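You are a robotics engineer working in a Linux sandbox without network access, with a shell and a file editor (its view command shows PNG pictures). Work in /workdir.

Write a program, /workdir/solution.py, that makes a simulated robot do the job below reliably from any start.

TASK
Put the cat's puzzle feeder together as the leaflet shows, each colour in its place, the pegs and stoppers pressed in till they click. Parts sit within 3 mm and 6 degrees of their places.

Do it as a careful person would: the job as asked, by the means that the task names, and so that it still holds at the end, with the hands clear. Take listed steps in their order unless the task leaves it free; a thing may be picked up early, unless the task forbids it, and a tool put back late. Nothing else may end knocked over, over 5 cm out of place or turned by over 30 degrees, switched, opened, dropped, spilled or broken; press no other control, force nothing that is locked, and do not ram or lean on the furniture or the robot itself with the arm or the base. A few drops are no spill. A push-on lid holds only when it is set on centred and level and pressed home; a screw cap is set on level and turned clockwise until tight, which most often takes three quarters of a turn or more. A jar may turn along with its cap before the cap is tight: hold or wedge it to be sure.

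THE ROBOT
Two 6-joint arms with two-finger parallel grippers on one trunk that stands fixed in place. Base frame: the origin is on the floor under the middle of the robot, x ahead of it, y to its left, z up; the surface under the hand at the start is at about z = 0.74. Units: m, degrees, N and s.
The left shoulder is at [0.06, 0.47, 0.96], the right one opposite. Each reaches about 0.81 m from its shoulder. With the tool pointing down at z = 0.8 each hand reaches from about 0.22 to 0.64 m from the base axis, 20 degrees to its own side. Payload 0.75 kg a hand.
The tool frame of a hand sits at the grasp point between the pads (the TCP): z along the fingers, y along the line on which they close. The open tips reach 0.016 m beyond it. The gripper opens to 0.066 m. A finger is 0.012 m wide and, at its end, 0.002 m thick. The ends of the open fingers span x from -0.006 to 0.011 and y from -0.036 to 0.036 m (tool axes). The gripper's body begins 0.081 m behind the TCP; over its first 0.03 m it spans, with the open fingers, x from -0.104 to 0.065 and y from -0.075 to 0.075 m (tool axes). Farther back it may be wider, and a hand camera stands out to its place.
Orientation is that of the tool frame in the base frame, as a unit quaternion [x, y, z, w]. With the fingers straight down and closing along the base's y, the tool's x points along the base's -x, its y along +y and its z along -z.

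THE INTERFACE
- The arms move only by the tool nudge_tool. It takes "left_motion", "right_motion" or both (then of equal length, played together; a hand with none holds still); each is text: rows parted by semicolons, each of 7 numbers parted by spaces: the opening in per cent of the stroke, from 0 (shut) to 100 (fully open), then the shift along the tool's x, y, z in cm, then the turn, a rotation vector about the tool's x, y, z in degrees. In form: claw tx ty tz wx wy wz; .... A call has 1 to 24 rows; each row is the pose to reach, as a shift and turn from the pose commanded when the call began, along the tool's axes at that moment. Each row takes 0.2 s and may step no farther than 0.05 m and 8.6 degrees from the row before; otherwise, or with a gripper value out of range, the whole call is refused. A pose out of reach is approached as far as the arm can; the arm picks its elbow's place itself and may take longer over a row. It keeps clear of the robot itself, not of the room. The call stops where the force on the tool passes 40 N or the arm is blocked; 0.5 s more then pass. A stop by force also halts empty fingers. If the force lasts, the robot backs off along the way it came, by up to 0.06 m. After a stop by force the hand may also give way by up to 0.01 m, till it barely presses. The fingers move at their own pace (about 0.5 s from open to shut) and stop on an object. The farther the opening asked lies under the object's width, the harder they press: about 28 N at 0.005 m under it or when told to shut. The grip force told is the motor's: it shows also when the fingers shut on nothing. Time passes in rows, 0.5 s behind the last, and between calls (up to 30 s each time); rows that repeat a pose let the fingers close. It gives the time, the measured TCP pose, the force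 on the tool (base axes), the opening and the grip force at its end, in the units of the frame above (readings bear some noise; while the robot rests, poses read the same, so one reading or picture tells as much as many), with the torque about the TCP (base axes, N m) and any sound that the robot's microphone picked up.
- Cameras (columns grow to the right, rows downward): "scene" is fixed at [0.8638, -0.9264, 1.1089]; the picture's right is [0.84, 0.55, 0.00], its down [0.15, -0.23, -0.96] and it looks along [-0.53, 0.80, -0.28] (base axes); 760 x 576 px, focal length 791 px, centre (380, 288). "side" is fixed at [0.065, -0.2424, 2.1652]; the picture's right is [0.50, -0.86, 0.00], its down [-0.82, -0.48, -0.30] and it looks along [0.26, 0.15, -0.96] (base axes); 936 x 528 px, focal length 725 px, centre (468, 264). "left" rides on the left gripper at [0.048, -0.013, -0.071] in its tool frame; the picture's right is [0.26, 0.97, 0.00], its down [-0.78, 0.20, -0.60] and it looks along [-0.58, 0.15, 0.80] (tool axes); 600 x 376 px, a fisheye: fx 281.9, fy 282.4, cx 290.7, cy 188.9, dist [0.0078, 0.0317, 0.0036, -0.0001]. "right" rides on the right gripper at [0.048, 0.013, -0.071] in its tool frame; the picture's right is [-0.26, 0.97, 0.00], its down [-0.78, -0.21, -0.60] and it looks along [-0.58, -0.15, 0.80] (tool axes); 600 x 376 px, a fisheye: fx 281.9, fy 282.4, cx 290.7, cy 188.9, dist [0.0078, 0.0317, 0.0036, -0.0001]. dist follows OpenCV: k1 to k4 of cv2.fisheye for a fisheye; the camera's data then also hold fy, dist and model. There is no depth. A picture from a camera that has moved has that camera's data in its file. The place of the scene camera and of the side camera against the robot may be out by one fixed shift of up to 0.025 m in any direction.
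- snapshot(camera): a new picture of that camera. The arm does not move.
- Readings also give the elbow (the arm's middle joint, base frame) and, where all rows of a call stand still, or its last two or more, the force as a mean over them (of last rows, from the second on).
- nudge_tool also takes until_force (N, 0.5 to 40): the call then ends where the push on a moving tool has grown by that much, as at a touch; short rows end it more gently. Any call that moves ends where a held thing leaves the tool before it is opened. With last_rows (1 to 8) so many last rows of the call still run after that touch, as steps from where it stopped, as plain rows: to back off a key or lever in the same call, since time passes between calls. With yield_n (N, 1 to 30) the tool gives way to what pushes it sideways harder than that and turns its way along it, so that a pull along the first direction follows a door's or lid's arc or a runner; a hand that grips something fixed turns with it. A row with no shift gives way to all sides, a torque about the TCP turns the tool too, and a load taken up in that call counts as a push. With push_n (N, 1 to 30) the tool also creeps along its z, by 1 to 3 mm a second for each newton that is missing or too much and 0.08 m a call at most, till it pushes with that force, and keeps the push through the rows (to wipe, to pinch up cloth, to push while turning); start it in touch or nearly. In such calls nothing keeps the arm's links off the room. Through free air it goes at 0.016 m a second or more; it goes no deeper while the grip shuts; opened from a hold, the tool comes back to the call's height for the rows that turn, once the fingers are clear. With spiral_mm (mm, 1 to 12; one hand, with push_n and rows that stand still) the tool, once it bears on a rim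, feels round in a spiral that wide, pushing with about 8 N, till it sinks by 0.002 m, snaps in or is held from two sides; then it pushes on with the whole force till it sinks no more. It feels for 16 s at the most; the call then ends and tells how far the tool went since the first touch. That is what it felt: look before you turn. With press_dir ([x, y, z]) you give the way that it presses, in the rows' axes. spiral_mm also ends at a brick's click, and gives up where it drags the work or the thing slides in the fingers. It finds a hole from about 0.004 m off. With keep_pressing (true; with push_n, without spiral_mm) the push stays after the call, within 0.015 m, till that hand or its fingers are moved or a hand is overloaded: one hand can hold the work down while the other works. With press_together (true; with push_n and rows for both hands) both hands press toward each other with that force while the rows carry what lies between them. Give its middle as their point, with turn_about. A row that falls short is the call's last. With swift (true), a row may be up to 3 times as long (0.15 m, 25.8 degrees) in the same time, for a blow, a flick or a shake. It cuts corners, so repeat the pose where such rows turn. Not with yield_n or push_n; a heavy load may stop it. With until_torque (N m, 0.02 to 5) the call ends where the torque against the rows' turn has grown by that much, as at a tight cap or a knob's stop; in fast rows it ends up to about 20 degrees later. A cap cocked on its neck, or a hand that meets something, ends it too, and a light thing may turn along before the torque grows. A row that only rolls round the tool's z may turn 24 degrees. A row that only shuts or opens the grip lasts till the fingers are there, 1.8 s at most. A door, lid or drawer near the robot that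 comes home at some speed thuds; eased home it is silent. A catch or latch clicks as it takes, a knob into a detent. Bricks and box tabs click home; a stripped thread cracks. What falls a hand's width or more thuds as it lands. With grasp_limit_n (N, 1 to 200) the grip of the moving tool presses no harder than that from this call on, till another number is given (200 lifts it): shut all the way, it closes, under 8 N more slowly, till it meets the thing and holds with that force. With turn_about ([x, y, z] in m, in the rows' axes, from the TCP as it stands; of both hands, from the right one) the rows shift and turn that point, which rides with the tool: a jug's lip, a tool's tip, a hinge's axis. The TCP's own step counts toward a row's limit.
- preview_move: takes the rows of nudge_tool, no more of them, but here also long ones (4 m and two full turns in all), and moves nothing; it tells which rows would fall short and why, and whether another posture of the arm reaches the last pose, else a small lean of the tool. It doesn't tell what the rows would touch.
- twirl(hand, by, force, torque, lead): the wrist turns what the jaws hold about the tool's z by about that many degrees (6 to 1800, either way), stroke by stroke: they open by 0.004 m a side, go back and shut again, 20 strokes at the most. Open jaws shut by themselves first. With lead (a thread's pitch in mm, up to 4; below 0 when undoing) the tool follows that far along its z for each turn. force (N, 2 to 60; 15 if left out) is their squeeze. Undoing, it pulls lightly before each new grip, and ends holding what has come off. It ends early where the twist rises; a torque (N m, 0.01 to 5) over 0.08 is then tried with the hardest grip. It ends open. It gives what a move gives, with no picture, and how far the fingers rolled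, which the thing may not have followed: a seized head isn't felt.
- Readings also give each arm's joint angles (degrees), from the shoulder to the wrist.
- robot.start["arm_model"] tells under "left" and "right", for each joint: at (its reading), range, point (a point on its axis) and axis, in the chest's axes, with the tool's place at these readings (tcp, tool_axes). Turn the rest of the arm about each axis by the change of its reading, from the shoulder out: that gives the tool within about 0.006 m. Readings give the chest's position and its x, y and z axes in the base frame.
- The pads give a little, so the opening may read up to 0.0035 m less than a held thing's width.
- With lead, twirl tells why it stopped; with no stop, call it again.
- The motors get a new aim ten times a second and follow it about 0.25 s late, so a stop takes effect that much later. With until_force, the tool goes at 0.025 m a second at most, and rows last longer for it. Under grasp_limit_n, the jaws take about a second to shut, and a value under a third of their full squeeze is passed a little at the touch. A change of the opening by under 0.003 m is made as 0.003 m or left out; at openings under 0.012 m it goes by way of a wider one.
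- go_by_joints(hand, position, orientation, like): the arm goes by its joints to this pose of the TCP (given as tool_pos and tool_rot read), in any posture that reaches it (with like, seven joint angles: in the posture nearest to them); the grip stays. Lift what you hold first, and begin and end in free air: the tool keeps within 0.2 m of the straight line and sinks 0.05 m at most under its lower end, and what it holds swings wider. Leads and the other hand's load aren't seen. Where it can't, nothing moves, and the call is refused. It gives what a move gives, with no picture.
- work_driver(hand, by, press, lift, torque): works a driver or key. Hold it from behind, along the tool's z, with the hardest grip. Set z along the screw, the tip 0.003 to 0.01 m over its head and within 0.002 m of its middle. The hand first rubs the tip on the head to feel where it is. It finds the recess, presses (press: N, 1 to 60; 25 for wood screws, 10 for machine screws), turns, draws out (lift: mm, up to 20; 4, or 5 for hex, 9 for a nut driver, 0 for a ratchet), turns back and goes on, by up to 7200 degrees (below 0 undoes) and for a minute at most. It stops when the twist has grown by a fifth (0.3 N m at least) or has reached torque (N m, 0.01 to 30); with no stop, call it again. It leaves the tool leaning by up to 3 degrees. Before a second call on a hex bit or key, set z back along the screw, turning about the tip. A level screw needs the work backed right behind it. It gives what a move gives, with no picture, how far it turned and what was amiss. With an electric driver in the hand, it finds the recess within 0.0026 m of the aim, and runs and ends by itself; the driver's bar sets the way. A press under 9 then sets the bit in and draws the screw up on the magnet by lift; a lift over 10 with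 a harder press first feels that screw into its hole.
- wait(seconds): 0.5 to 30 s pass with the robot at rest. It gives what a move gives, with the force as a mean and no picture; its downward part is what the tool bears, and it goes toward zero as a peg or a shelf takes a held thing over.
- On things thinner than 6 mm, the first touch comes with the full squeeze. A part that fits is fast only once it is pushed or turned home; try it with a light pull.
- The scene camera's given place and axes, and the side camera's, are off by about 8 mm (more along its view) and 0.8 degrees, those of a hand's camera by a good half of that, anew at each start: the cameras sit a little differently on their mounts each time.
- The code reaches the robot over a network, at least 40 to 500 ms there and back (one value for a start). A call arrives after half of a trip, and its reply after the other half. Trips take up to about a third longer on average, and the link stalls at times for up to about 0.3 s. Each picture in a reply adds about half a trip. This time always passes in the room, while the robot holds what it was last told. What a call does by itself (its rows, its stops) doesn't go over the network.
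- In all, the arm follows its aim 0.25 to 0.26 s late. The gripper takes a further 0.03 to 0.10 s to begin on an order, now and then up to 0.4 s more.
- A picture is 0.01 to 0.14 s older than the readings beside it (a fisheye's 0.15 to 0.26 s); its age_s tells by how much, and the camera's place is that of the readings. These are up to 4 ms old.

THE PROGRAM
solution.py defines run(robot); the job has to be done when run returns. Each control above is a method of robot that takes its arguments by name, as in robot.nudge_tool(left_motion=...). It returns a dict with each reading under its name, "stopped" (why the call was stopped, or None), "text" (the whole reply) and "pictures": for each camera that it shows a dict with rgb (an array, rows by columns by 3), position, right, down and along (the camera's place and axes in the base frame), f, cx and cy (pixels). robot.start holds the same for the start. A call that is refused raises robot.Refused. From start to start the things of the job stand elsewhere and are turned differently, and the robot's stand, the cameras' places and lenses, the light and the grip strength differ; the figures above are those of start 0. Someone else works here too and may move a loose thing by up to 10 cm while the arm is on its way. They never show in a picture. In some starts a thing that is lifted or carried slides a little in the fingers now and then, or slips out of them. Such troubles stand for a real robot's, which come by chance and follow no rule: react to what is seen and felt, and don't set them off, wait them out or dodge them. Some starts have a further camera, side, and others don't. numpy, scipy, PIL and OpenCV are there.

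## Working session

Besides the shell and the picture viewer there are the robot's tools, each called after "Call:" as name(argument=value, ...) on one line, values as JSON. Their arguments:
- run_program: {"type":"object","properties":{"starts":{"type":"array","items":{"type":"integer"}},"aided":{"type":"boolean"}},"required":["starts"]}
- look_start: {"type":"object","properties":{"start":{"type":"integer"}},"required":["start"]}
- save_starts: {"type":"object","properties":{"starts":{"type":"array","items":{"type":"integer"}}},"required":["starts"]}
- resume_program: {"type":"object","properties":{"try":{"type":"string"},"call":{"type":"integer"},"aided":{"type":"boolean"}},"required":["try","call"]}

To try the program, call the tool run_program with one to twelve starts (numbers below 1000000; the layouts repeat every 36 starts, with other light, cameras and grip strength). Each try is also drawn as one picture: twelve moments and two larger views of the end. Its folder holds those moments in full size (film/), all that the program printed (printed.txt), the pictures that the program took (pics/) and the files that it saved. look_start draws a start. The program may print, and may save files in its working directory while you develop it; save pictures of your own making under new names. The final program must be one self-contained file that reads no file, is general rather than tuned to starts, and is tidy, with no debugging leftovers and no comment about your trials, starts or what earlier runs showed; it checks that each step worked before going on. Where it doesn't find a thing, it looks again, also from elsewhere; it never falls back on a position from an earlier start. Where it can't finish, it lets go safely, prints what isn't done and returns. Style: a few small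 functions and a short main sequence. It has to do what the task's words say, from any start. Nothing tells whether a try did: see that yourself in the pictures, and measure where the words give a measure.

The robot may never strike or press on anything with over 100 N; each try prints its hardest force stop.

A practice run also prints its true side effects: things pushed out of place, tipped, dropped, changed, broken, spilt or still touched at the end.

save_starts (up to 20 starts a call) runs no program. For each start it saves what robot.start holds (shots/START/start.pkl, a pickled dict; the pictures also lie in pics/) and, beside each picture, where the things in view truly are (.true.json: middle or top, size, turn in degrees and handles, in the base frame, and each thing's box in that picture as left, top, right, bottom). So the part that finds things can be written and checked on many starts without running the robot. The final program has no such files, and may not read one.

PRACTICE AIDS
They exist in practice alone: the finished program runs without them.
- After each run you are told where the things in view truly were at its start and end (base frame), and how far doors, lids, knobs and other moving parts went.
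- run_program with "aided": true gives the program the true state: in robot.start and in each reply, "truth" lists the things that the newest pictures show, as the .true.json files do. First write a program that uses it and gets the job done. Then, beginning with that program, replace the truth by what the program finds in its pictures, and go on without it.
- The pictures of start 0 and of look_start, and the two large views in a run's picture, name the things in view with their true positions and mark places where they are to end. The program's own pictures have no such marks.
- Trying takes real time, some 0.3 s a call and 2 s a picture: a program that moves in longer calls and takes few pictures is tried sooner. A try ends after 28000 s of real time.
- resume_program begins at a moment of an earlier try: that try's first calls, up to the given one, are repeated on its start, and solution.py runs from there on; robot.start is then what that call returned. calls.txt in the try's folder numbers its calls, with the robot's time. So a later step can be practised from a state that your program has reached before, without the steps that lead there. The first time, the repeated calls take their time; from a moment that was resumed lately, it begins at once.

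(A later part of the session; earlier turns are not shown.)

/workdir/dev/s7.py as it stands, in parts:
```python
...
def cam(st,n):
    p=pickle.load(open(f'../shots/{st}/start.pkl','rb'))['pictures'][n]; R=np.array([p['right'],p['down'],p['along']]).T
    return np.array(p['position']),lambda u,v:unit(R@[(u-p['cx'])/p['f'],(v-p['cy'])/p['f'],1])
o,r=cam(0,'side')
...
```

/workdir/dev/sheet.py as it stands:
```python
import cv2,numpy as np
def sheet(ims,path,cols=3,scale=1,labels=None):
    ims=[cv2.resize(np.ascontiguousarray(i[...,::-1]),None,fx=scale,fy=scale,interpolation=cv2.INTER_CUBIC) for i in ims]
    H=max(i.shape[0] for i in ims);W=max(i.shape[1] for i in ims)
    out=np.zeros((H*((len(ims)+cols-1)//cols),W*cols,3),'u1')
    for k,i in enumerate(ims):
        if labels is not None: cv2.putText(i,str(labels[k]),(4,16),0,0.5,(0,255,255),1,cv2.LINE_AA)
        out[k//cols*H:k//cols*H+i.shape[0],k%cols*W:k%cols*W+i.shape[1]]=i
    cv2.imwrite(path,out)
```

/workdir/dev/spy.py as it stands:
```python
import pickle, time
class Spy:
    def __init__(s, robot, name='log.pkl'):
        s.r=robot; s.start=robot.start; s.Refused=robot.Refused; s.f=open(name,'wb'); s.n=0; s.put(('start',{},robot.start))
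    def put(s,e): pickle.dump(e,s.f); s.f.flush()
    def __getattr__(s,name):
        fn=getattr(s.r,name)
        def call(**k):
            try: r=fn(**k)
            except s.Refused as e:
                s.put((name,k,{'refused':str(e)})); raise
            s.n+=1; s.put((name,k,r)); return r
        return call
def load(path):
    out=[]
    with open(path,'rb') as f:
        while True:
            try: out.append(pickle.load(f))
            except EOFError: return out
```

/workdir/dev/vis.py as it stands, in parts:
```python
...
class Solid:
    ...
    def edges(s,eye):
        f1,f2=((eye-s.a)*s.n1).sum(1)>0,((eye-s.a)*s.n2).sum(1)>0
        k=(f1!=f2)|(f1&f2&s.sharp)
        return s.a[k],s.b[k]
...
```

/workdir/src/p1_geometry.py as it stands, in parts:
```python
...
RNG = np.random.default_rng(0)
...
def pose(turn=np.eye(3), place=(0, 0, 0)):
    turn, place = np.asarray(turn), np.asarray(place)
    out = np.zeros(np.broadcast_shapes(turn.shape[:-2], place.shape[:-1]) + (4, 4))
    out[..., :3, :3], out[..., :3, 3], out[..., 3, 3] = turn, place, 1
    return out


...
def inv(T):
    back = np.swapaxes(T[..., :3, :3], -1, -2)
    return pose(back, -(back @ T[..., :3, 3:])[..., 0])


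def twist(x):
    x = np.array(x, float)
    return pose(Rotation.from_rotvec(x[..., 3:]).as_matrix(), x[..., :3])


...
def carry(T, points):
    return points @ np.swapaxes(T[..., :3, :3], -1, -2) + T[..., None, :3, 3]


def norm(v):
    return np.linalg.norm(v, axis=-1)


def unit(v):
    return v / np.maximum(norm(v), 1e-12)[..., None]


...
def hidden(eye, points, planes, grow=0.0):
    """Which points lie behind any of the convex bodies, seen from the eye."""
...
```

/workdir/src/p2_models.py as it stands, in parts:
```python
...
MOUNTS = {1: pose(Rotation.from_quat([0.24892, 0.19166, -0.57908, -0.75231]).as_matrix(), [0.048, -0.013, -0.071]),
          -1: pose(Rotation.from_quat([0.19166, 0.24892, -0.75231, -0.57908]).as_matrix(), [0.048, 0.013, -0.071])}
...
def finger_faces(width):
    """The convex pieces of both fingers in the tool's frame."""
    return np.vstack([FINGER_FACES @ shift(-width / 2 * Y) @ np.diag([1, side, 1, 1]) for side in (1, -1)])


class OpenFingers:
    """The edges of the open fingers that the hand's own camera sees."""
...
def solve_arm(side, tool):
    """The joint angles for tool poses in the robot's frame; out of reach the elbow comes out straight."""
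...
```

Call:
run_program(starts=[36,37,39,41,51,52,56,58,60,64,66,71])

```text
start 36: the program ran to its end; ended at 38 s after 28 calls; force stops 0; side effects: none; picture: runs/006_start36/film.png
truly, at the start (base frame, m): puzzle feeder base middle [0.445, -0.056, 0.763], turned -89.0 degrees; wavy fence middle [0.365, -0.302, 0.771], turned -89.0 degrees; wavy fence middle [0.365, -0.348, 0.771], turned -89.0 degrees; wavy fence middle [0.366, -0.394, 0.771], turned -89.0 degrees; treat well middle [0.472, 0.359, 0.767], turned -180.0 degrees; treat well middle [0.293, 0.17, 0.767], turned -148.0 degrees; treat well middle [0.298, 0.313, 0.767], turned -101.0 degrees; knob cover middle [0.568, 0.159, 0.766], turned 62.0 degrees; knob cover middle [0.388, 0.236, 0.766], turned 161.0 degrees; knob cover middle [0.591, 0.343, 0.761], turned -99.0 degrees; forked post middle [0.464, 0.309, 0.794], turned -89.0 degrees; forked post middle [0.465, 0.249, 0.794], turned -89.0 degrees; treat drum middle [0.574, 0.247, 0.771], turned 170.0 degrees; tall peg middle [0.484, -0.464, 0.761], turned -92.0 degrees; short peg middle [0.367, -0.573, 0.749], turned 75.0 degrees; tall peg middle [0.293, -0.287, 0.761], turned 58.0 degrees
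truly, at the end (base frame, m): puzzle feeder base middle [0.445, -0.056, 0.763], turned -89.0 degrees; wavy fence middle [0.365, -0.302, 0.771], turned -89.0 degrees; wavy fence middle [0.365, -0.348, 0.771], turned -89.0 degrees; wavy fence middle [0.366, -0.394, 0.771], turned -89.0 degrees; treat well middle [0.472, 0.359, 0.767], turned -180.0 degrees; treat well middle [0.293, 0.17, 0.767], turned -148.0 degrees; treat well middle [0.298, 0.313, 0.767], turned -101.0 degrees; knob cover middle [0.568, 0.159, 0.766], turned 62.0 degrees; knob cover middle [0.388, 0.236, 0.766], turned 161.0 degrees; knob cover middle [0.591, 0.343, 0.761], turned -99.0 degrees; forked post middle [0.464, 0.309, 0.794], turned -89.0 degrees; forked post middle [0.465, 0.249, 0.794], turned -89.0 degrees; treat drum middle [0.574, 0.247, 0.771], turned 170.0 degrees; tall peg middle [0.484, -0.464, 0.761], turned -92.0 degrees; short peg middle [0.367, -0.573, 0.749], turned 75.0 degrees; tall peg middle [0.293, -0.287, 0.761], turned 58.0 degrees
every row is in reach

start 37: the program ran to its end; ended at 45 s after 28 calls; force stops 0; side effects: none; picture: runs/006_start37/film.png
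truly, at the start (base frame, m): puzzle feeder base middle [0.429, -0.02, 0.763], turned 80.0 degrees; wavy fence middle [0.364, -0.257, 0.771], turned -91.0 degrees; wavy fence middle [0.364, -0.303, 0.771], turned -91.0 degrees; wavy fence middle [0.363, -0.349, 0.771], turned -91.0 degrees; treat well middle [0.393, 0.385, 0.767], turned 74.0 degrees; treat well middle [0.315, 0.28, 0.767], turned 135.0 degrees; treat well middle [0.491, 0.242, 0.767], turned -162.0 degrees; knob cover middle [0.425, 0.315, 0.766], turned -158.0 degrees; knob cover middle [0.361, 0.209, 0.766], turned 1.0 degrees; knob cover middle [0.536, 0.358, 0.766], turned 169.0 degrees; forked post middle [0.484, 0.35, 0.794], turned -91.0 degrees; forked post middle [0.483, 0.29, 0.794], turned -91.0 degrees; treat drum middle [0.657, 0.319, 0.759], turned 86.0 degrees; tall peg middle [0.353, -0.22, 0.761], turned 99.0 degrees; short peg middle [0.43, -0.222, 0.761], turned 60.0 degrees; tall peg middle [0.6, -0.232, 0.757], turned -30.0 degrees
truly, at the end (base frame, m): puzzle feeder base middle [0.429, -0.02, 0.763], turned 80.0 degrees; wavy fence middle [0.364, -0.257, 0.771], turned -91.0 degrees; wavy fence middle [0.364, -0.303, 0.771], turned -91.0 degrees; wavy fence middle [0.363, -0.349, 0.771], turned -91.0 degrees; treat well middle [0.393, 0.385, 0.767], turned 74.0 degrees; treat well middle [0.315, 0.28, 0.767], turned 135.0 degrees; treat well middle [0.491, 0.242, 0.767], turned -162.0 degrees; knob cover middle [0.425, 0.315, 0.766], turned -158.0 degrees; knob cover middle [0.361, 0.209, 0.766], turned 1.0 degrees; knob cover middle [0.536, 0.358, 0.766], turned 169.0 degrees; forked post middle [0.484, 0.35, 0.794], turned -91.0 degrees; forked post middle [0.483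, 0.29, 0.794], turned -91.0 degrees; treat drum middle [0.657, 0.319, 0.759], turned 86.0 degrees; tall peg middle [0.353, -0.22, 0.761], turned 99.0 degrees; short peg middle [0.43, -0.222, 0.761], turned 60.0 degrees; tall peg middle [0.6, -0.232, 0.757], turned -30.0 degrees
every row is in reach

start 39: the program ran to its end; ended at 42 s after 29 calls; force stops 0; side effects: none; picture: runs/006_start39/film.png
truly, at the start (base frame, m): puzzle feeder base middle [0.456, 0.028, 0.763], turned -89.0 degrees; wavy fence middle [0.373, -0.217, 0.771], turned -89.0 degrees; wavy fence middle [0.374, -0.263, 0.771], turned -89.0 degrees; wavy fence middle [0.374, -0.309, 0.771], turned -89.0 degrees; treat well middle [0.483, 0.458, 0.764], turned 7.0 degrees; treat well middle [0.323, 0.322, 0.767], turned -89.0 degrees; treat well middle [0.323, 0.242, 0.767], turned -89.0 degrees; knob cover middle [0.404, 0.42, 0.766], turned -16.0 degrees; knob cover middle [0.385, 0.32, 0.766], turned -4.0 degrees; knob cover middle [0.31, 0.4, 0.766], turned 14.0 degrees; forked post middle [0.477, 0.394, 0.794], turned -89.0 degrees; forked post middle [0.478, 0.334, 0.794], turned -89.0 degrees; treat drum middle [0.552, 0.339, 0.777], turned -89.0 degrees; tall peg middle [0.302, -0.311, 0.761], turned 155.0 degrees; short peg middle [0.473, -0.165, 0.761], turned 128.0 degrees; tall peg middle [0.518, -0.175, 0.761], turned -85.0 degrees
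truly, at the end (base frame, m): puzzle feeder base middle [0.456, 0.028, 0.763], turned -89.0 degrees; wavy fence middle [0.373, -0.217, 0.771], turned -89.0 degrees; wavy fence middle [0.374, -0.263, 0.771], turned -89.0 degrees; wavy fence middle [0.374, -0.309, 0.771], turned -89.0 degrees; treat well middle [0.483, 0.458, 0.764], turned 7.0 degrees; treat well middle [0.323, 0.322, 0.767], turned -89.0 degrees; treat well middle [0.323, 0.242, 0.767], turned -89.0 degrees; knob cover middle [0.404, 0.42, 0.766], turned -16.0 degrees; knob cover middle [0.385, 0.32, 0.766], turned -4.0 degrees; knob cover middle [0.31, 0.4, 0.766], turned 14.0 degrees; forked post middle [0.477, 0.394, 0.794], turned -89.0 degrees; forked post middle [0.478, 0.334, 0.794], turned -89.0 degrees; treat drum middle [0.552, 0.339, 0.777], turned -89.0 degrees; tall peg middle [0.302, -0.311, 0.761], turned 155.0 degrees; short peg middle [0.473, -0.165, 0.761], turned 128.0 degrees; tall peg middle [0.518, -0.175, 0.761], turned -85.0 degrees
every row is in reach

start 41: the program ran to its end; ended at 38 s after 28 calls; force stops 0; side effects: none; picture: runs/006_start41/film.png
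truly, at the start (base frame, m): puzzle feeder base middle [0.451, -0.092, 0.763], turned 114.0 degrees; wavy fence middle [0.368, -0.308, 0.771], turned -92.0 degrees; wavy fence middle [0.366, -0.354, 0.771], turned -92.0 degrees; wavy fence middle [0.365, -0.4, 0.771], turned -92.0 degrees; treat well middle [0.332, 0.305, 0.767], turned 87.0 degrees; treat well middle [0.338, 0.232, 0.767], turned -92.0 degrees; treat well middle [0.336, 0.152, 0.767], turned -92.0 degrees; knob cover middle [0.402, 0.219, 0.766], turned 75.0 degrees; knob cover middle [0.411, 0.15, 0.766], turned -92.0 degrees; knob cover middle [0.433, 0.329, 0.766], turned 172.0 degrees; forked post middle [0.495, 0.298, 0.794], turned -92.0 degrees; forked post middle [0.493, 0.238, 0.794], turned -92.0 degrees; treat drum middle [0.569, 0.276, 0.777], turned -90.0 degrees; tall peg middle [0.308, -0.333, 0.761], turned -2.0 degrees; short peg middle [0.419, -0.483, 0.761], turned 113.0 degrees; tall peg middle [0.296, -0.437, 0.761], turned 84.0 degrees
truly, at the end (base frame, m): puzzle feeder base middle [0.451, -0.092, 0.763], turned 114.0 degrees; wavy fence middle [0.368, -0.308, 0.771], turned -92.0 degrees; wavy fence middle [0.366, -0.354, 0.771], turned -92.0 degrees; wavy fence middle [0.365, -0.4, 0.771], turned -92.0 degrees; treat well middle [0.332, 0.305, 0.767], turned 87.0 degrees; treat well middle [0.338, 0.232, 0.767], turned -92.0 degrees; treat well middle [0.336, 0.152, 0.767], turned -92.0 degrees; knob cover middle [0.402, 0.219, 0.766], turned 75.0 degrees; knob cover middle [0.411, 0.15, 0.766], turned -92.0 degrees; knob cover middle [0.433, 0.329, 0.766], turned 172.0 degrees; forked post middle [0.495, 0.298, 0.794], turned -92.0 degrees; forked post middle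 [0.493, 0.238, 0.794], turned -92.0 degrees; treat drum middle [0.569, 0.276, 0.777], turned -90.0 degrees; tall peg middle [0.308, -0.333, 0.761], turned -2.0 degrees; short peg middle [0.419, -0.483, 0.761], turned 113.0 degrees; tall peg middle [0.296, -0.437, 0.761], turned 84.0 degrees
every row is in reach

start 51: the program ran to its end; ended at 51 s after 28 calls; force stops 0; side effects: none; picture: runs/006_start51/film.png
truly, at the start (base frame, m): puzzle feeder base middle [0.507, -0.034, 0.763], turned 73.0 degrees; wavy fence middle [0.42, -0.254, 0.771], turned -90.0 degrees; wavy fence middle [0.42, -0.3, 0.771], turned -90.0 degrees; wavy fence middle [0.42, -0.346, 0.771], turned -90.0 degrees; treat well middle [0.375, 0.365, 0.767], turned -90.0 degrees; treat well middle [0.357, 0.297, 0.767], turned -52.0 degrees; treat well middle [0.355, 0.202, 0.767], turned -141.0 degrees; knob cover middle [0.439, 0.274, 0.766], turned -72.0 degrees; knob cover middle [0.45, 0.205, 0.766], turned -90.0 degrees; knob cover middle [0.464, 0.428, 0.76], turned -126.0 degrees; forked post middle [0.53, 0.355, 0.794], turned -90.0 degrees; forked post middle [0.53, 0.295, 0.794], turned -90.0 degrees; treat drum middle [0.594, 0.391, 0.771], turned -85.0 degrees; tall peg middle [0.348, -0.271, 0.761], turned -63.0 degrees; short peg middle [0.433, -0.444, 0.749], turned -94.0 degrees; tall peg middle [0.631, -0.342, 0.761], turned 160.0 degrees
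truly, at the end (base frame, m): puzzle feeder base middle [0.507, -0.034, 0.763], turned 73.0 degrees; wavy fence middle [0.42, -0.254, 0.771], turned -90.0 degrees; wavy fence middle [0.42, -0.3, 0.771], turned -90.0 degrees; wavy fence middle [0.42, -0.346, 0.771], turned -90.0 degrees; treat well middle [0.375, 0.365, 0.767], turned -90.0 degrees; treat well middle [0.357, 0.297, 0.767], turned -52.0 degrees; treat well middle [0.355, 0.202, 0.767], turned -141.0 degrees; knob cover middle [0.439, 0.274, 0.766], turned -72.0 degrees; knob cover middle [0.45, 0.205, 0.766], turned -90.0 degrees; knob cover middle [0.464, 0.428, 0.76], turned -126.0 degrees; forked post middle [0.53, 0.355, 0.794], turned -90.0 degrees; forked post middle [0.53, 0.295, 0.794], turned -90.0 degrees; treat drum middle [0.594, 0.391, 0.771], turned -85.0 degrees; tall peg middle [0.348, -0.271, 0.761], turned -63.0 degrees; short peg middle [0.433, -0.444, 0.749], turned -94.0 degrees; tall peg middle [0.631, -0.342, 0.761], turned 160.0 degrees
every row is in reach

start 52: the program ran to its end; ended at 42 s after 28 calls; force stops 0; side effects: none; picture: runs/006_start52/film.png
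truly, at the start (base frame, m): puzzle feeder base middle [0.455, -0.062, 0.763], turned -90.0 degrees; wavy fence middle [0.368, -0.305, 0.771], turned -90.0 degrees; wavy fence middle [0.368, -0.351, 0.771], turned -90.0 degrees; wavy fence middle [0.368, -0.397, 0.771], turned -90.0 degrees; treat well middle [0.345, 0.354, 0.767], turned 94.0 degrees; treat well middle [0.326, 0.234, 0.767], turned -90.0 degrees; treat well middle [0.326, 0.154, 0.767], turned -90.0 degrees; knob cover middle [0.415, 0.265, 0.766], turned -16.0 degrees; knob cover middle [0.401, 0.154, 0.766], turned -90.0 degrees; knob cover middle [0.481, 0.374, 0.76], turned 13.0 degrees; forked post middle [0.482, 0.303, 0.794], turned -90.0 degrees; forked post middle [0.481, 0.243, 0.794], turned -90.0 degrees; treat drum middle [0.606, 0.329, 0.769], turned -27.0 degrees; tall peg middle [0.3, -0.302, 0.761], turned 40.0 degrees; short peg middle [0.477, -0.47, 0.761], turned 49.0 degrees; tall peg middle [0.39, -0.519, 0.749], turned -68.0 degrees
truly, at the end (base frame, m): puzzle feeder base middle [0.455, -0.062, 0.763], turned -90.0 degrees; wavy fence middle [0.368, -0.305, 0.771], turned -90.0 degrees; wavy fence middle [0.368, -0.351, 0.771], turned -90.0 degrees; wavy fence middle [0.368, -0.397, 0.771], turned -90.0 degrees; treat well middle [0.345, 0.354, 0.767], turned 94.0 degrees; treat well middle [0.326, 0.234, 0.767], turned -90.0 degrees; treat well middle [0.326, 0.154, 0.767], turned -90.0 degrees; knob cover middle [0.415, 0.265, 0.766], turned -16.0 degrees; knob cover middle [0.401, 0.154, 0.766], turned -90.0 degrees; knob cover middle [0.481, 0.374, 0.76], turned 13.0 degrees; forked post middle [0.482, 0.303, 0.794], turned -90.0 degrees; forked post middle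 [0.481, 0.243, 0.794], turned -90.0 degrees; treat drum middle [0.606, 0.329, 0.769], turned -27.0 degrees; tall peg middle [0.3, -0.302, 0.761], turned 40.0 degrees; short peg middle [0.477, -0.47, 0.761], turned 49.0 degrees; tall peg middle [0.39, -0.519, 0.749], turned -68.0 degrees
every row is in reach

start 56: the program ran to its end; ended at 41 s after 28 calls; force stops 0; side effects: none; picture: runs/006_start56/film.png
truly, at the start (base frame, m): puzzle feeder base middle [0.357, -0.149, 0.763], turned 101.0 degrees; wavy fence middle [0.32, -0.354, 0.771], turned -90.0 degrees; wavy fence middle [0.32, -0.4, 0.771], turned -90.0 degrees; wavy fence middle [0.32, -0.446, 0.771], turned -90.0 degrees; treat well middle [0.275, 0.265, 0.767], turned -90.0 degrees; treat well middle [0.275, 0.185, 0.767], turned -90.0 degrees; treat well middle [0.275, 0.105, 0.767], turned -90.0 degrees; knob cover middle [0.35, 0.185, 0.766], turned -90.0 degrees; knob cover middle [0.373, 0.078, 0.766], turned 18.0 degrees; knob cover middle [0.349, 0.322, 0.761], turned 128.0 degrees; forked post middle [0.43, 0.255, 0.794], turned -90.0 degrees; forked post middle [0.43, 0.195, 0.794], turned -90.0 degrees; treat drum middle [0.469, 0.213, 0.771], turned -90.0 degrees; tall peg middle [0.259, -0.408, 0.761], turned -21.0 degrees; short peg middle [0.345, -0.493, 0.761], turned -57.0 degrees; tall peg middle [0.539, -0.41, 0.761], turned -1.0 degrees
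truly, at the end (base frame, m): puzzle feeder base middle [0.357, -0.149, 0.763], turned 101.0 degrees; wavy fence middle [0.32, -0.354, 0.771], turned -90.0 degrees; wavy fence middle [0.32, -0.4, 0.771], turned -90.0 degrees; wavy fence middle [0.32, -0.446, 0.771], turned -90.0 degrees; treat well middle [0.275, 0.265, 0.767], turned -90.0 degrees; treat well middle [0.275, 0.185, 0.767], turned -90.0 degrees; treat well middle [0.275, 0.105, 0.767], turned -90.0 degrees; knob cover middle [0.35, 0.185, 0.766], turned -90.0 degrees; knob cover middle [0.373, 0.078, 0.766], turned 18.0 degrees; knob cover middle [0.349, 0.322, 0.761], turned 128.0 degrees; forked post middle [0.43, 0.255, 0.794], turned -90.0 degrees; forked post middle [0.43, 0.195, 0.794], turned -90.0 degrees; treat drum middle [0.469, 0.213, 0.771], turned -90.0 degrees; tall peg middle [0.259, -0.408, 0.761], turned -21.0 degrees; short peg middle [0.345, -0.493, 0.761], turned -57.0 degrees; tall peg middle [0.539, -0.41, 0.761], turned -1.0 degrees
every row is in reach

start 58: the program ran to its end; ended at 40 s after 28 calls; force stops 0; side effects: none; picture: runs/006_start58/film.png
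truly, at the start (base frame, m): puzzle feeder base middle [0.462, -0.099, 0.763], turned 80.0 degrees; wavy fence middle [0.37, -0.304, 0.771], turned -90.0 degrees; wavy fence middle [0.37, -0.35, 0.771], turned -90.0 degrees; wavy fence middle [0.37, -0.396, 0.771], turned -90.0 degrees; treat well middle [0.325, 0.315, 0.767], turned -90.0 degrees; treat well middle [0.325, 0.235, 0.767], turned -90.0 degrees; treat well middle [0.325, 0.155, 0.767], turned -90.0 degrees; knob cover middle [0.4, 0.235, 0.766], turned -90.0 degrees; knob cover middle [0.388, 0.172, 0.766], turned -179.0 degrees; knob cover middle [0.434, 0.352, 0.766], turned -8.0 degrees; forked post middle [0.48, 0.305, 0.794], turned -90.0 degrees; forked post middle [0.48, 0.245, 0.794], turned -90.0 degrees; treat drum middle [0.601, 0.332, 0.77], turned 11.0 degrees; tall peg middle [0.288, -0.044, 0.761], turned -49.0 degrees; short peg middle [0.591, -0.417, 0.761], turned -123.0 degrees; tall peg middle [0.451, -0.317, 0.761], turned -1.0 degrees
truly, at the end (base frame, m): puzzle feeder base middle [0.462, -0.099, 0.763], turned 80.0 degrees; wavy fence middle [0.37, -0.304, 0.771], turned -90.0 degrees; wavy fence middle [0.37, -0.35, 0.771], turned -90.0 degrees; wavy fence middle [0.37, -0.396, 0.771], turned -90.0 degrees; treat well middle [0.325, 0.315, 0.767], turned -90.0 degrees; treat well middle [0.325, 0.235, 0.767], turned -90.0 degrees; treat well middle [0.325, 0.155, 0.767], turned -90.0 degrees; knob cover middle [0.4, 0.235, 0.766], turned -90.0 degrees; knob cover middle [0.388, 0.172, 0.766], turned -179.0 degrees; knob cover middle [0.434, 0.352, 0.766], turned -8.0 degrees; forked post middle [0.48, 0.305, 0.794], turned -90.0 degrees; forked post middle [0.48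, 0.245, 0.794], turned -90.0 degrees; treat drum middle [0.601, 0.332, 0.77], turned 11.0 degrees; tall peg middle [0.288, -0.044, 0.761], turned -49.0 degrees; short peg middle [0.591, -0.417, 0.761], turned -123.0 degrees; tall peg middle [0.451, -0.317, 0.761], turned -1.0 degrees
every row is in reach

start 60: the program ran to its end; ended at 44 s after 28 calls; force stops 0; side effects: none; picture: runs/006_start60/film.png
truly, at the start (base frame, m): puzzle feeder base middle [0.455, -0.06, 0.763], turned -90.0 degrees; wavy fence middle [0.37, -0.304, 0.771], turned -90.0 degrees; wavy fence middle [0.37, -0.35, 0.771], turned -90.0 degrees; wavy fence middle [0.37, -0.396, 0.771], turned -90.0 degrees; treat well middle [0.337, 0.148, 0.767], turned -12.0 degrees; treat well middle [0.424, 0.156, 0.767], turned 58.0 degrees; treat well middle [0.308, 0.066, 0.767], turned 76.0 degrees; knob cover middle [0.4, 0.235, 0.766], turned -90.0 degrees; knob cover middle [0.593, 0.172, 0.766], turned -88.0 degrees; knob cover middle [0.411, 0.374, 0.761], turned 10.0 degrees; forked post middle [0.48, 0.305, 0.794], turned -90.0 degrees; forked post middle [0.48, 0.245, 0.794], turned -90.0 degrees; treat drum middle [0.735, 0.337, 0.759], turned 93.0 degrees; tall peg middle [0.353, -0.437, 0.761], turned 97.0 degrees; short peg middle [0.492, -0.512, 0.749], turned -25.0 degrees; tall peg middle [0.605, -0.378, 0.758], turned 27.0 degrees
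truly, at the end (base frame, m): puzzle feeder base middle [0.455, -0.06, 0.763], turned -90.0 degrees; wavy fence middle [0.37, -0.304, 0.771], turned -90.0 degrees; wavy fence middle [0.37, -0.35, 0.771], turned -90.0 degrees; wavy fence middle [0.37, -0.396, 0.771], turned -90.0 degrees; treat well middle [0.337, 0.148, 0.767], turned -12.0 degrees; treat well middle [0.424, 0.156, 0.767], turned 58.0 degrees; treat well middle [0.308, 0.066, 0.767], turned 76.0 degrees; knob cover middle [0.4, 0.235, 0.766], turned -90.0 degrees; knob cover middle [0.593, 0.172, 0.766], turned -88.0 degrees; knob cover middle [0.411, 0.374, 0.761], turned 10.0 degrees; forked post middle [0.48, 0.305, 0.794], turned -90.0 degrees; forked post middle [0.48, 0.245, 0.794], turned -90.0 degrees; treat drum middle [0.735, 0.337, 0.759], turned 93.0 degrees; tall peg middle [0.353, -0.437, 0.761], turned 97.0 degrees; short peg middle [0.492, -0.512, 0.749], turned -25.0 degrees; tall peg middle [0.605, -0.378, 0.758], turned 27.0 degrees
every row is in reach

start 64: the program ran to its end; ended at 38 s after 28 calls; force stops 0; side effects: none; picture: runs/006_start64/film.png
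truly, at the start (base frame, m): puzzle feeder base middle [0.44, -0.109, 0.763], turned 175.0 degrees; wavy fence middle [0.363, -0.313, 0.771], turned -91.0 degrees; wavy fence middle [0.362, -0.359, 0.771], turned -91.0 degrees; wavy fence middle [0.362, -0.405, 0.771], turned -91.0 degrees; treat well middle [0.385, 0.315, 0.767], turned 22.0 degrees; treat well middle [0.477, 0.363, 0.762], turned 31.0 degrees; treat well middle [0.582, 0.122, 0.767], turned 16.0 degrees; knob cover middle [0.401, 0.226, 0.766], turned -91.0 degrees; knob cover middle [0.323, 0.229, 0.766], turned -124.0 degrees; knob cover middle [0.499, 0.075, 0.766], turned -28.0 degrees; forked post middle [0.482, 0.295, 0.794], turned -91.0 degrees; forked post middle [0.481, 0.235, 0.794], turned -91.0 degrees; treat drum middle [0.344, 0.127, 0.771], turned 177.0 degrees; tall peg middle [0.361, -0.257, 0.761], turned 0.0 degrees; short peg middle [0.487, -0.268, 0.761], turned 62.0 degrees; tall peg middle [0.306, -0.338, 0.761], turned 17.0 degrees
truly, at the end (base frame, m): puzzle feeder base middle [0.44, -0.109, 0.763], turned 175.0 degrees; wavy fence middle [0.363, -0.313, 0.771], turned -91.0 degrees; wavy fence middle [0.362, -0.359, 0.771], turned -91.0 degrees; wavy fence middle [0.362, -0.405, 0.771], turned -91.0 degrees; treat well middle [0.385, 0.315, 0.767], turned 22.0 degrees; treat well middle [0.477, 0.363, 0.762], turned 31.0 degrees; treat well middle [0.582, 0.122, 0.767], turned 16.0 degrees; knob cover middle [0.401, 0.226, 0.766], turned -91.0 degrees; knob cover middle [0.323, 0.229, 0.766], turned -124.0 degrees; knob cover middle [0.499, 0.075, 0.766], turned -28.0 degrees; forked post middle [0.482, 0.295, 0.794], turned -91.0 degrees; forked post middle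 [0.481, 0.235, 0.794], turned -91.0 degrees; treat drum middle [0.344, 0.127, 0.771], turned 177.0 degrees; tall peg middle [0.361, -0.257, 0.761], turned 0.0 degrees; short peg middle [0.487, -0.268, 0.761], turned 62.0 degrees; tall peg middle [0.306, -0.338, 0.761], turned 17.0 degrees
every row is in reach

start 66: the program ran to its end; ended at 52 s after 28 calls; force stops 0; side effects: none; picture: runs/006_start66/film.png
truly, at the start (base frame, m): puzzle feeder base middle [0.515, 0.0, 0.763], turned -91.0 degrees; wavy fence middle [0.428, -0.243, 0.771], turned -91.0 degrees; wavy fence middle [0.427, -0.289, 0.771], turned -91.0 degrees; wavy fence middle [0.427, -0.335, 0.771], turned -91.0 degrees; treat well middle [0.384, 0.395, 0.767], turned -24.0 degrees; treat well middle [0.387, 0.296, 0.767], turned -91.0 degrees; treat well middle [0.387, 0.216, 0.767], turned -91.0 degrees; knob cover middle [0.469, 0.288, 0.766], turned -68.0 degrees; knob cover middle [0.462, 0.216, 0.766], turned -91.0 degrees; knob cover middle [0.483, 0.363, 0.766], turned 1.0 degrees; forked post middle [0.543, 0.365, 0.794], turned -91.0 degrees; forked post middle [0.543, 0.305, 0.794], turned -91.0 degrees; treat drum middle [0.724, 0.243, 0.759], turned 26.0 degrees; tall peg middle [0.574, -0.195, 0.761], turned -119.0 degrees; short peg middle [0.644, -0.29, 0.761], turned -40.0 degrees; tall peg middle [0.384, -0.058, 0.761], turned -51.0 degrees
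truly, at the end (base frame, m): puzzle feeder base middle [0.515, 0.0, 0.763], turned -91.0 degrees; wavy fence middle [0.428, -0.243, 0.771], turned -91.0 degrees; wavy fence middle [0.427, -0.289, 0.771], turned -91.0 degrees; wavy fence middle [0.427, -0.335, 0.771], turned -91.0 degrees; treat well middle [0.384, 0.395, 0.767], turned -24.0 degrees; treat well middle [0.387, 0.296, 0.767], turned -91.0 degrees; treat well middle [0.387, 0.216, 0.767], turned -91.0 degrees; knob cover middle [0.469, 0.288, 0.766], turned -68.0 degrees; knob cover middle [0.462, 0.216, 0.766], turned -91.0 degrees; knob cover middle [0.483, 0.363, 0.766], turned 1.0 degrees; forked post middle [0.543, 0.365, 0.794], turned -91.0 degrees; forked post middle [0.543, 0.305, 0.794], turned -91.0 degrees; treat drum middle [0.724, 0.243, 0.759], turned 26.0 degrees; tall peg middle [0.574, -0.195, 0.761], turned -119.0 degrees; short peg middle [0.644, -0.29, 0.761], turned -40.0 degrees; tall peg middle [0.384, -0.058, 0.761], turned -51.0 degrees
every row is in reach

start 71: the program ran to its end; ended at 42 s after 28 calls; force stops 0; side effects: none; picture: runs/006_start71/film.png
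truly, at the start (base frame, m): puzzle feeder base middle [0.49, 0.099, 0.763], turned 179.0 degrees; wavy fence middle [0.404, -0.221, 0.771], turned -90.0 degrees; wavy fence middle [0.404, -0.267, 0.771], turned -90.0 degrees; wavy fence middle [0.403, -0.313, 0.771], turned -90.0 degrees; treat well middle [0.363, 0.421, 0.767], turned -60.0 degrees; treat well middle [0.552, 0.452, 0.763], turned -129.0 degrees; treat well middle [0.361, 0.238, 0.767], turned -90.0 degrees; knob cover middle [0.436, 0.317, 0.766], turned -90.0 degrees; knob cover middle [0.436, 0.237, 0.766], turned -90.0 degrees; knob cover middle [0.471, 0.458, 0.76], turned 170.0 degrees; forked post middle [0.517, 0.387, 0.794], turned -90.0 degrees; forked post middle [0.516, 0.327, 0.794], turned -90.0 degrees; treat drum middle [0.627, 0.289, 0.771], turned 95.0 degrees; tall peg middle [0.479, -0.065, 0.761], turned 104.0 degrees; short peg middle [0.609, -0.299, 0.761], turned -165.0 degrees; tall peg middle [0.35, -0.382, 0.761], turned 26.0 degrees
truly, at the end (base frame, m): puzzle feeder base middle [0.49, 0.099, 0.763], turned 179.0 degrees; wavy fence middle [0.404, -0.221, 0.771], turned -90.0 degrees; wavy fence middle [0.404, -0.267, 0.771], turned -90.0 degrees; wavy fence middle [0.403, -0.313, 0.771], turned -90.0 degrees; treat well middle [0.363, 0.421, 0.767], turned -60.0 degrees; treat well middle [0.552, 0.452, 0.763], turned -129.0 degrees; treat well middle [0.361, 0.238, 0.767], turned -90.0 degrees; knob cover middle [0.436, 0.317, 0.766], turned -90.0 degrees; knob cover middle [0.436, 0.237, 0.766], turned -90.0 degrees; knob cover middle [0.471, 0.458, 0.76], turned 170.0 degrees; forked post middle [0.517, 0.387, 0.794], turned -90.0 degrees; forked post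 middle [0.516, 0.327, 0.794], turned -90.0 degrees; treat drum middle [0.627, 0.289, 0.771], turned 95.0 degrees; tall peg middle [0.479, -0.065, 0.761], turned 104.0 degrees; short peg middle [0.609, -0.299, 0.761], turned -165.0 degrees; tall peg middle [0.35, -0.382, 0.761], turned 26.0 degrees
every row is in reach
```

```bash
cd /workdir; cat > dev/s9.py <<'E'
from spy import load
from sheet import sheet
import sys
ims=[]
for st in sys.argv[1:]:
    ims+=[p['rgb'] for n,k,r in load(f'../runs/006_start{st}/log.pkl')[1:] if n=='snapshot' for p in r['pictures'].values()]
sheet(ims,'../pics/a.png',4,.75,labels=range(len(ims)))
E
cd dev; python s9.py 60 56
```

```text
(no output)
```

View /workdir/pics/a.png

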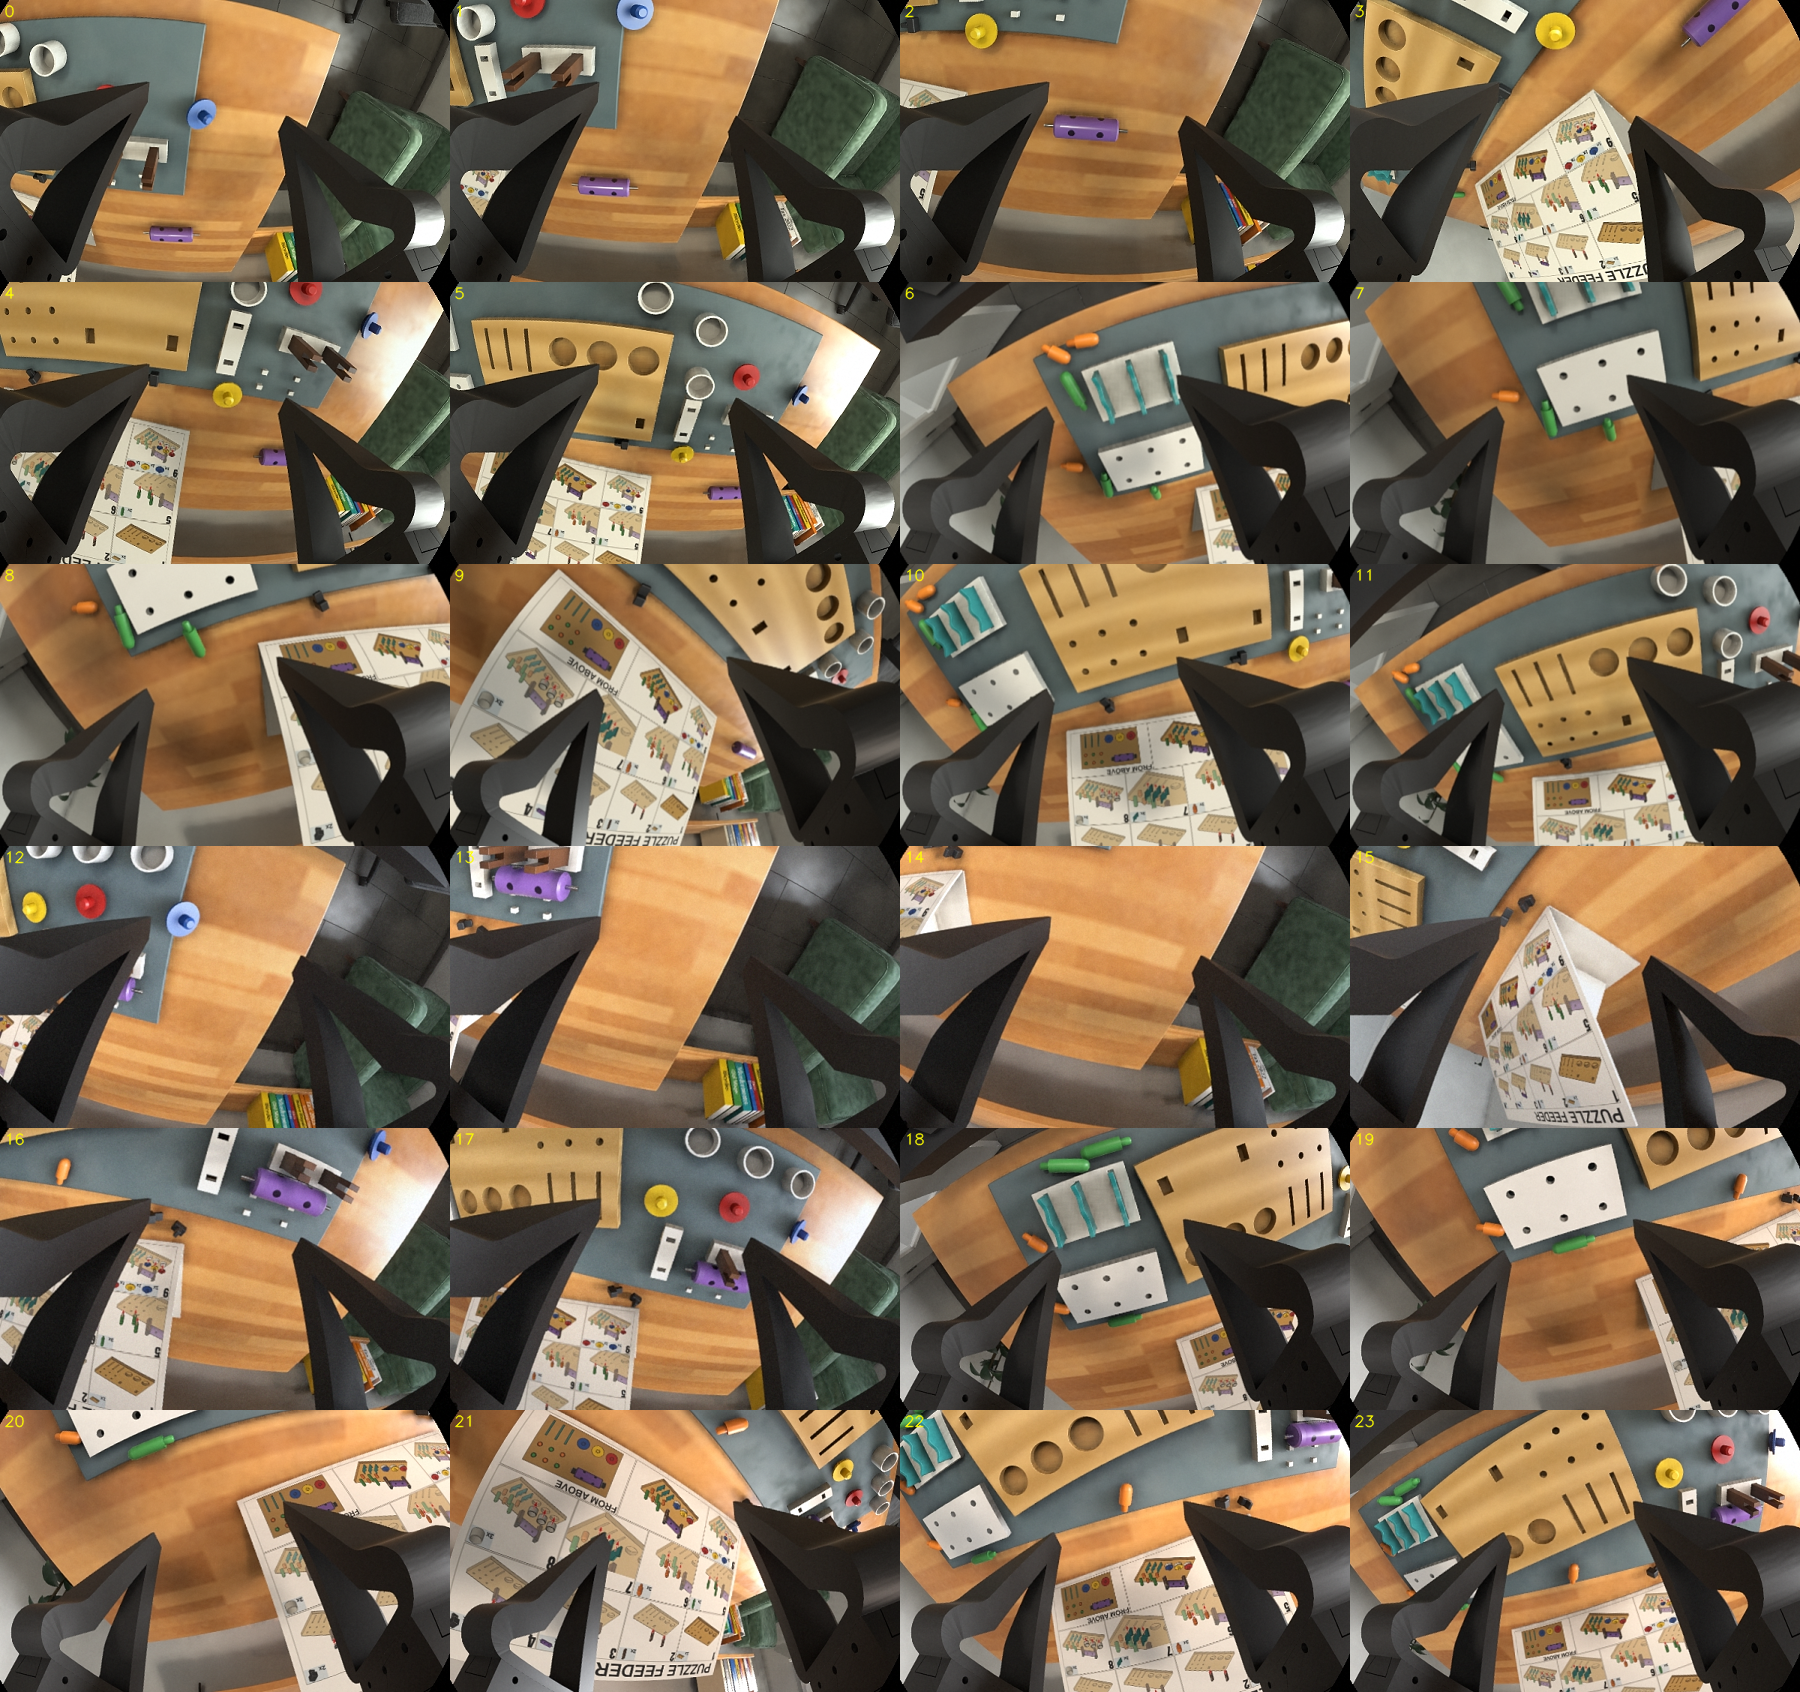

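```bash
cd /workdir/src; cat > p3_vision.py <<'E'
# ---------------------------------------------------------------- pictures

class View:
    """One picture of a hand camera, with the arm's readings and the camera's pose."""

    def __init__(self, picture, arm):
        self.rgb, self.arm, self.width, self.maps = picture["rgb"], arm, arm.width, {}
        self.focal, self.centre = np.array([picture["f"], picture["fy"]]), np.array([picture["cx"], picture["cy"]])
        self.lens = np.r_[picture["dist"][::-1], 1]
        axes = Rotation.from_matrix(np.c_[picture["right"], picture["down"], picture["along"]]).as_matrix()
        self.read = pose(axes, picture["position"])
        self.q = solve_arm(arm.side, self.read @ inv(MOUNTS[arm.side]))
        self.pose, self.gains = self.read, np.ones(3)
        self.tones = (cv2.GaussianBlur(np.sqrt(self.rgb + np.float32(8)), (0, 0), 0.7) * 320).astype(np.int16)

    def project(self, points):
        """Pixels of points given in the camera's frame."""
        off = np.sqrt(points[..., 0] ** 2 + points[..., 1] ** 2) + 1e-9
        angle = np.arctan2(off, points[..., 2])
        return points[..., :2] * (angle * np.polyval(self.lens, angle * angle) / off)[..., None] * self.focal + self.centre

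    def shows(self, pixels):
        u, v, (height, width) = pixels[..., 0], pixels[..., 1], self.rgb.shape[:2]
        return (u > 3) & (v > 3) & (u < width - 4) & (v < height - 4) & (norm(pixels - self.centre) < 305)

    def sees(self, points, blockers=()):
        """Which points (camera's frame) are in the picture and behind neither the fingers nor the blockers."""
        free = self.shows(self.project(points))
        for planes in (finger_faces(self.width) @ self.arm.mount, *blockers):
            free &= ~hidden(np.zeros(3), points, planes, 0.0007)
        return free

    def outline(self, shape, T, gap, blockers=()):
        """The part of the shape's outline that shows when the shape stands at T in the camera's frame."""
        outline = shape.outline(inv(T)[:3, 3], gap)
        seen = self.sees(carry(T, outline[0]), blockers)
        return [a[seen] for a in outline]

    @staticmethod
    def sample(image, pixels):
        pixels = pixels.astype(np.float32)
        return cv2.remap(image, pixels[..., 0], pixels[..., 1], cv2.INTER_LINEAR, borderMode=cv2.BORDER_REPLICATE).astype(np.float32)

    def edge_map(self, blur):
        """Blurred edge strength as a vector at twice the edge's angle, so that crossing edges count against."""
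        if blur not in self.maps:
            du, dv = (cv2.Sobel(self.tones, cv2.CV_32F, *order) / 64 for order in ((1, 0), (0, 1)))
            uu, uv, vv = (cv2.transform(a, np.ones((1, 3))) for a in (du * du, du * dv, dv * dv))
            strength = np.dstack([vv - uu, -2 * uv]) / (np.sqrt(uu + vv)[..., None] + 15) ** 2
            self.maps[blur] = (cv2.GaussianBlur(strength, (0, 0), blur) * (1 + blur) * 500).astype(np.int16)
        return self.maps[blur]

    def match(self, outline, poses, blur):
        """How well the outline lies on edges at each pose (camera's frame), summed over its points."""
        points, along, _ = outline
        if not len(points):
            return np.zeros(len(poses))
        if len(poses) > 2000:
            return np.concatenate([self.match(outline, some, blur) for some in np.array_split(poses, len(poses) // 1000)])
        pixels = self.project(carry(poses, points))
        u, v = np.moveaxis(self.project(carry(poses, points + 1e-4 * along)) - pixels, -1, 0)
        edge = self.sample(self.edge_map(blur), pixels)
        return ((edge[..., 0] * (u * u - v * v) + edge[..., 1] * 2 * u * v) / (u * u + v * v + 1e-12) * self.shows(pixels)).sum(1) / 1000

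    def nearest_edges(self, pixels, across, reach):
        """The offset to the best edge across each pixel, and a weight for it."""
        steps = np.arange(-reach - 1, reach + 1.01, 0.5)
        line = pixels[:, None] + steps[:, None] * across[:, None]
        tones = sum(self.sample(self.tones, line + k * across[:, None, ::-1] * [1, -1]) for k in (-1.2, 0, 1.2)) / 48
        slope = norm(tones[:, 2:] - tones[:, :-2])
        before, here, after = slope[:, :-2], slope[:, 1:-1], slope[:, 2:]
        weight = ((here >= after) & (here > before)) * (here / (here + 12)) ** 2
        best = np.arange(len(pixels)), np.argmax(weight * np.exp(-(steps[2:-2] / reach) ** 2), 1)
        fine = 0.25 * (after - before)[best] / np.maximum((2 * here - before - after)[best], 1e-6)
        return steps[2:-2][best[1]] + np.clip(fine, -0.5, 0.5), weight[best]


@dataclass
class Fit:
    x: np.ndarray
    spread: np.ndarray
    hits: np.ndarray
    counts: np.ndarray

    @property
    def share(self):
        return self.hits.sum() / (self.counts.sum() + 5)


def fit(frames, targets, spread, reaches=(5, 3, 2, 2), gap=0.012):
    """Finds the offsets x that lay outlines on picture edges, given their prior covariance.

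    targets lists (view, shape, blockers); frames maps rows of x to each target's pose in its camera's frame.
    """
    x, prior = np.zeros(len(spread)), np.linalg.inv(spread)
    for reach in reaches:
        poses = frames(x + 1e-6 * np.eye(len(x) + 1, len(x), -1))
        rows = [np.zeros((0, len(x) + 3))]
        for i, (view, shape, blockers) in enumerate(targets):
            points, along, _ = view.outline(shape, poses[0, i], gap, blockers)
            if len(points):
                pixels = view.project(carry(poses[:, i], points))
                across = unit(view.project(carry(poses[0, i], points + 1e-4 * along)) - pixels[0])[:, ::-1] * [1, -1]
                slopes = ((pixels[1:] - pixels[0]) * across).sum(-1).T / 1e-6
                rows.append(np.c_[(slopes, *view.nearest_edges(pixels[0], across, reach), np.full(len(points), i))])
        rows, step = np.vstack(rows), 0 * x
        slopes, (offset, weight, which) = rows[:, :-3], rows[:, -3:].T
        for _ in range(4):
            weighted = slopes.T * 2 * weight / (1 + ((offset - slopes @ step) * 4 / reach) ** 2)
            information = weighted @ slopes + prior
            step = np.linalg.solve(information, weighted @ offset - prior @ x)
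        x = x + step
    hit = (abs(offset - slopes @ step) < 1) & (weight > 0.12)
    return Fit(x, np.linalg.inv(information), *(np.bincount(which.astype(int), w, len(targets)) for w in (hit, None)))


def climb(score, starts, sigma, blurs, tries=600):
    """Improves poses by random twists in their own frames, on less and less blurred edges."""
    for blur in blurs:
        poses = starts[RNG.integers(len(starts), size=tries)] @ twist(RNG.normal(size=(tries, 6)) * sigma * blur / blurs[0])
        poses[:len(starts)] = starts
        starts = poses[np.argsort(-score(poses, blur))[:6]]
    return starts[0]


def fit_pose(shape, T, views, sigma, blockers=lambda view: (), **options):
    """Refines the pose of a shape in several views; sigma is the prior spread of a twist in its own frame."""
    cameras = np.array([inv(view.pose) for view in views])
    found = fit(lambda x: cameras @ (T @ twist(x))[:, None], [(view, shape, blockers(view)) for view in views],
                np.diag(np.square(sigma)), **options)
    return T @ twist(found.x), found


def sweep(shape, poses, views, sigma, blurs, keep=5):
    """Tries a shape that shows from above at many poses, and refines the best few that differ."""
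    def score(poses, blur, gap=0.025):
        cameras = [inv(view.pose) for view in views]
        return sum(view.match(shape.outline(inv(camera @ poses[len(poses) // 2])[:3, 3], gap), camera @ poses, blur)
                   for view, camera in zip(views, cameras))

    poses, found = poses[np.argsort(-score(poses, blurs[0], 0.06))[:2000]], []
    while len(found) < keep and len(poses):
        near = norm(carry(poses, shape.corners) - carry(poses[0], shape.corners)).max(1) < 0.04
        found.append(fit_pose(shape, climb(score, poses[near][:6], sigma, blurs), views, 2 * sigma, reaches=(6, 4, 3, 2)))
        poses = poses[~near]
    return max(found, key=lambda one: one[1].hits.sum() * one[1].share)


def find_mount(views, side):
    """Where the camera sits on the hand, from the open fingers in its pictures."""
    sigma, outline = np.array([0.004, 0.004, 0.005, 0.005, 0.005, 0.005]), OpenFingers.outline(0, 0)
    T = climb(lambda poses, blur: sum(view.match(outline, poses, blur) for view in views), inv(MOUNTS[side])[None],
              sigma, (4, 2.5, 1.5, 1), 1500)


E
cat > /workdir/dev/u1.py <<'E'
from spy import load
L=load('../runs/006_start60/log.pkl'); p=[r for n,k,r in L if n=='snapshot'][0]; print({k:v for k,v in p['pictures']['left'].items() if k!='rgb'}, p['text'][:300])
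E
cd ../dev; python u1.py
```

```text
{'position': array([0.2716, 0.3439, 1.033 ]), 'right': array([-0.2557,  0.9666,  0.0187]), 'down': array([0.8366, 0.2116, 0.5052]), 'along': array([ 0.4843,  0.1448, -0.8628]), 'f': 281.9, 'cx': 290.7, 'cy': 188.9, 'fy': 282.4, 'dist': array([ 0.0078,  0.0317,  0.0036, -0.0001]), 'model': 'fisheye', 'age_s': 0.209} taken
```

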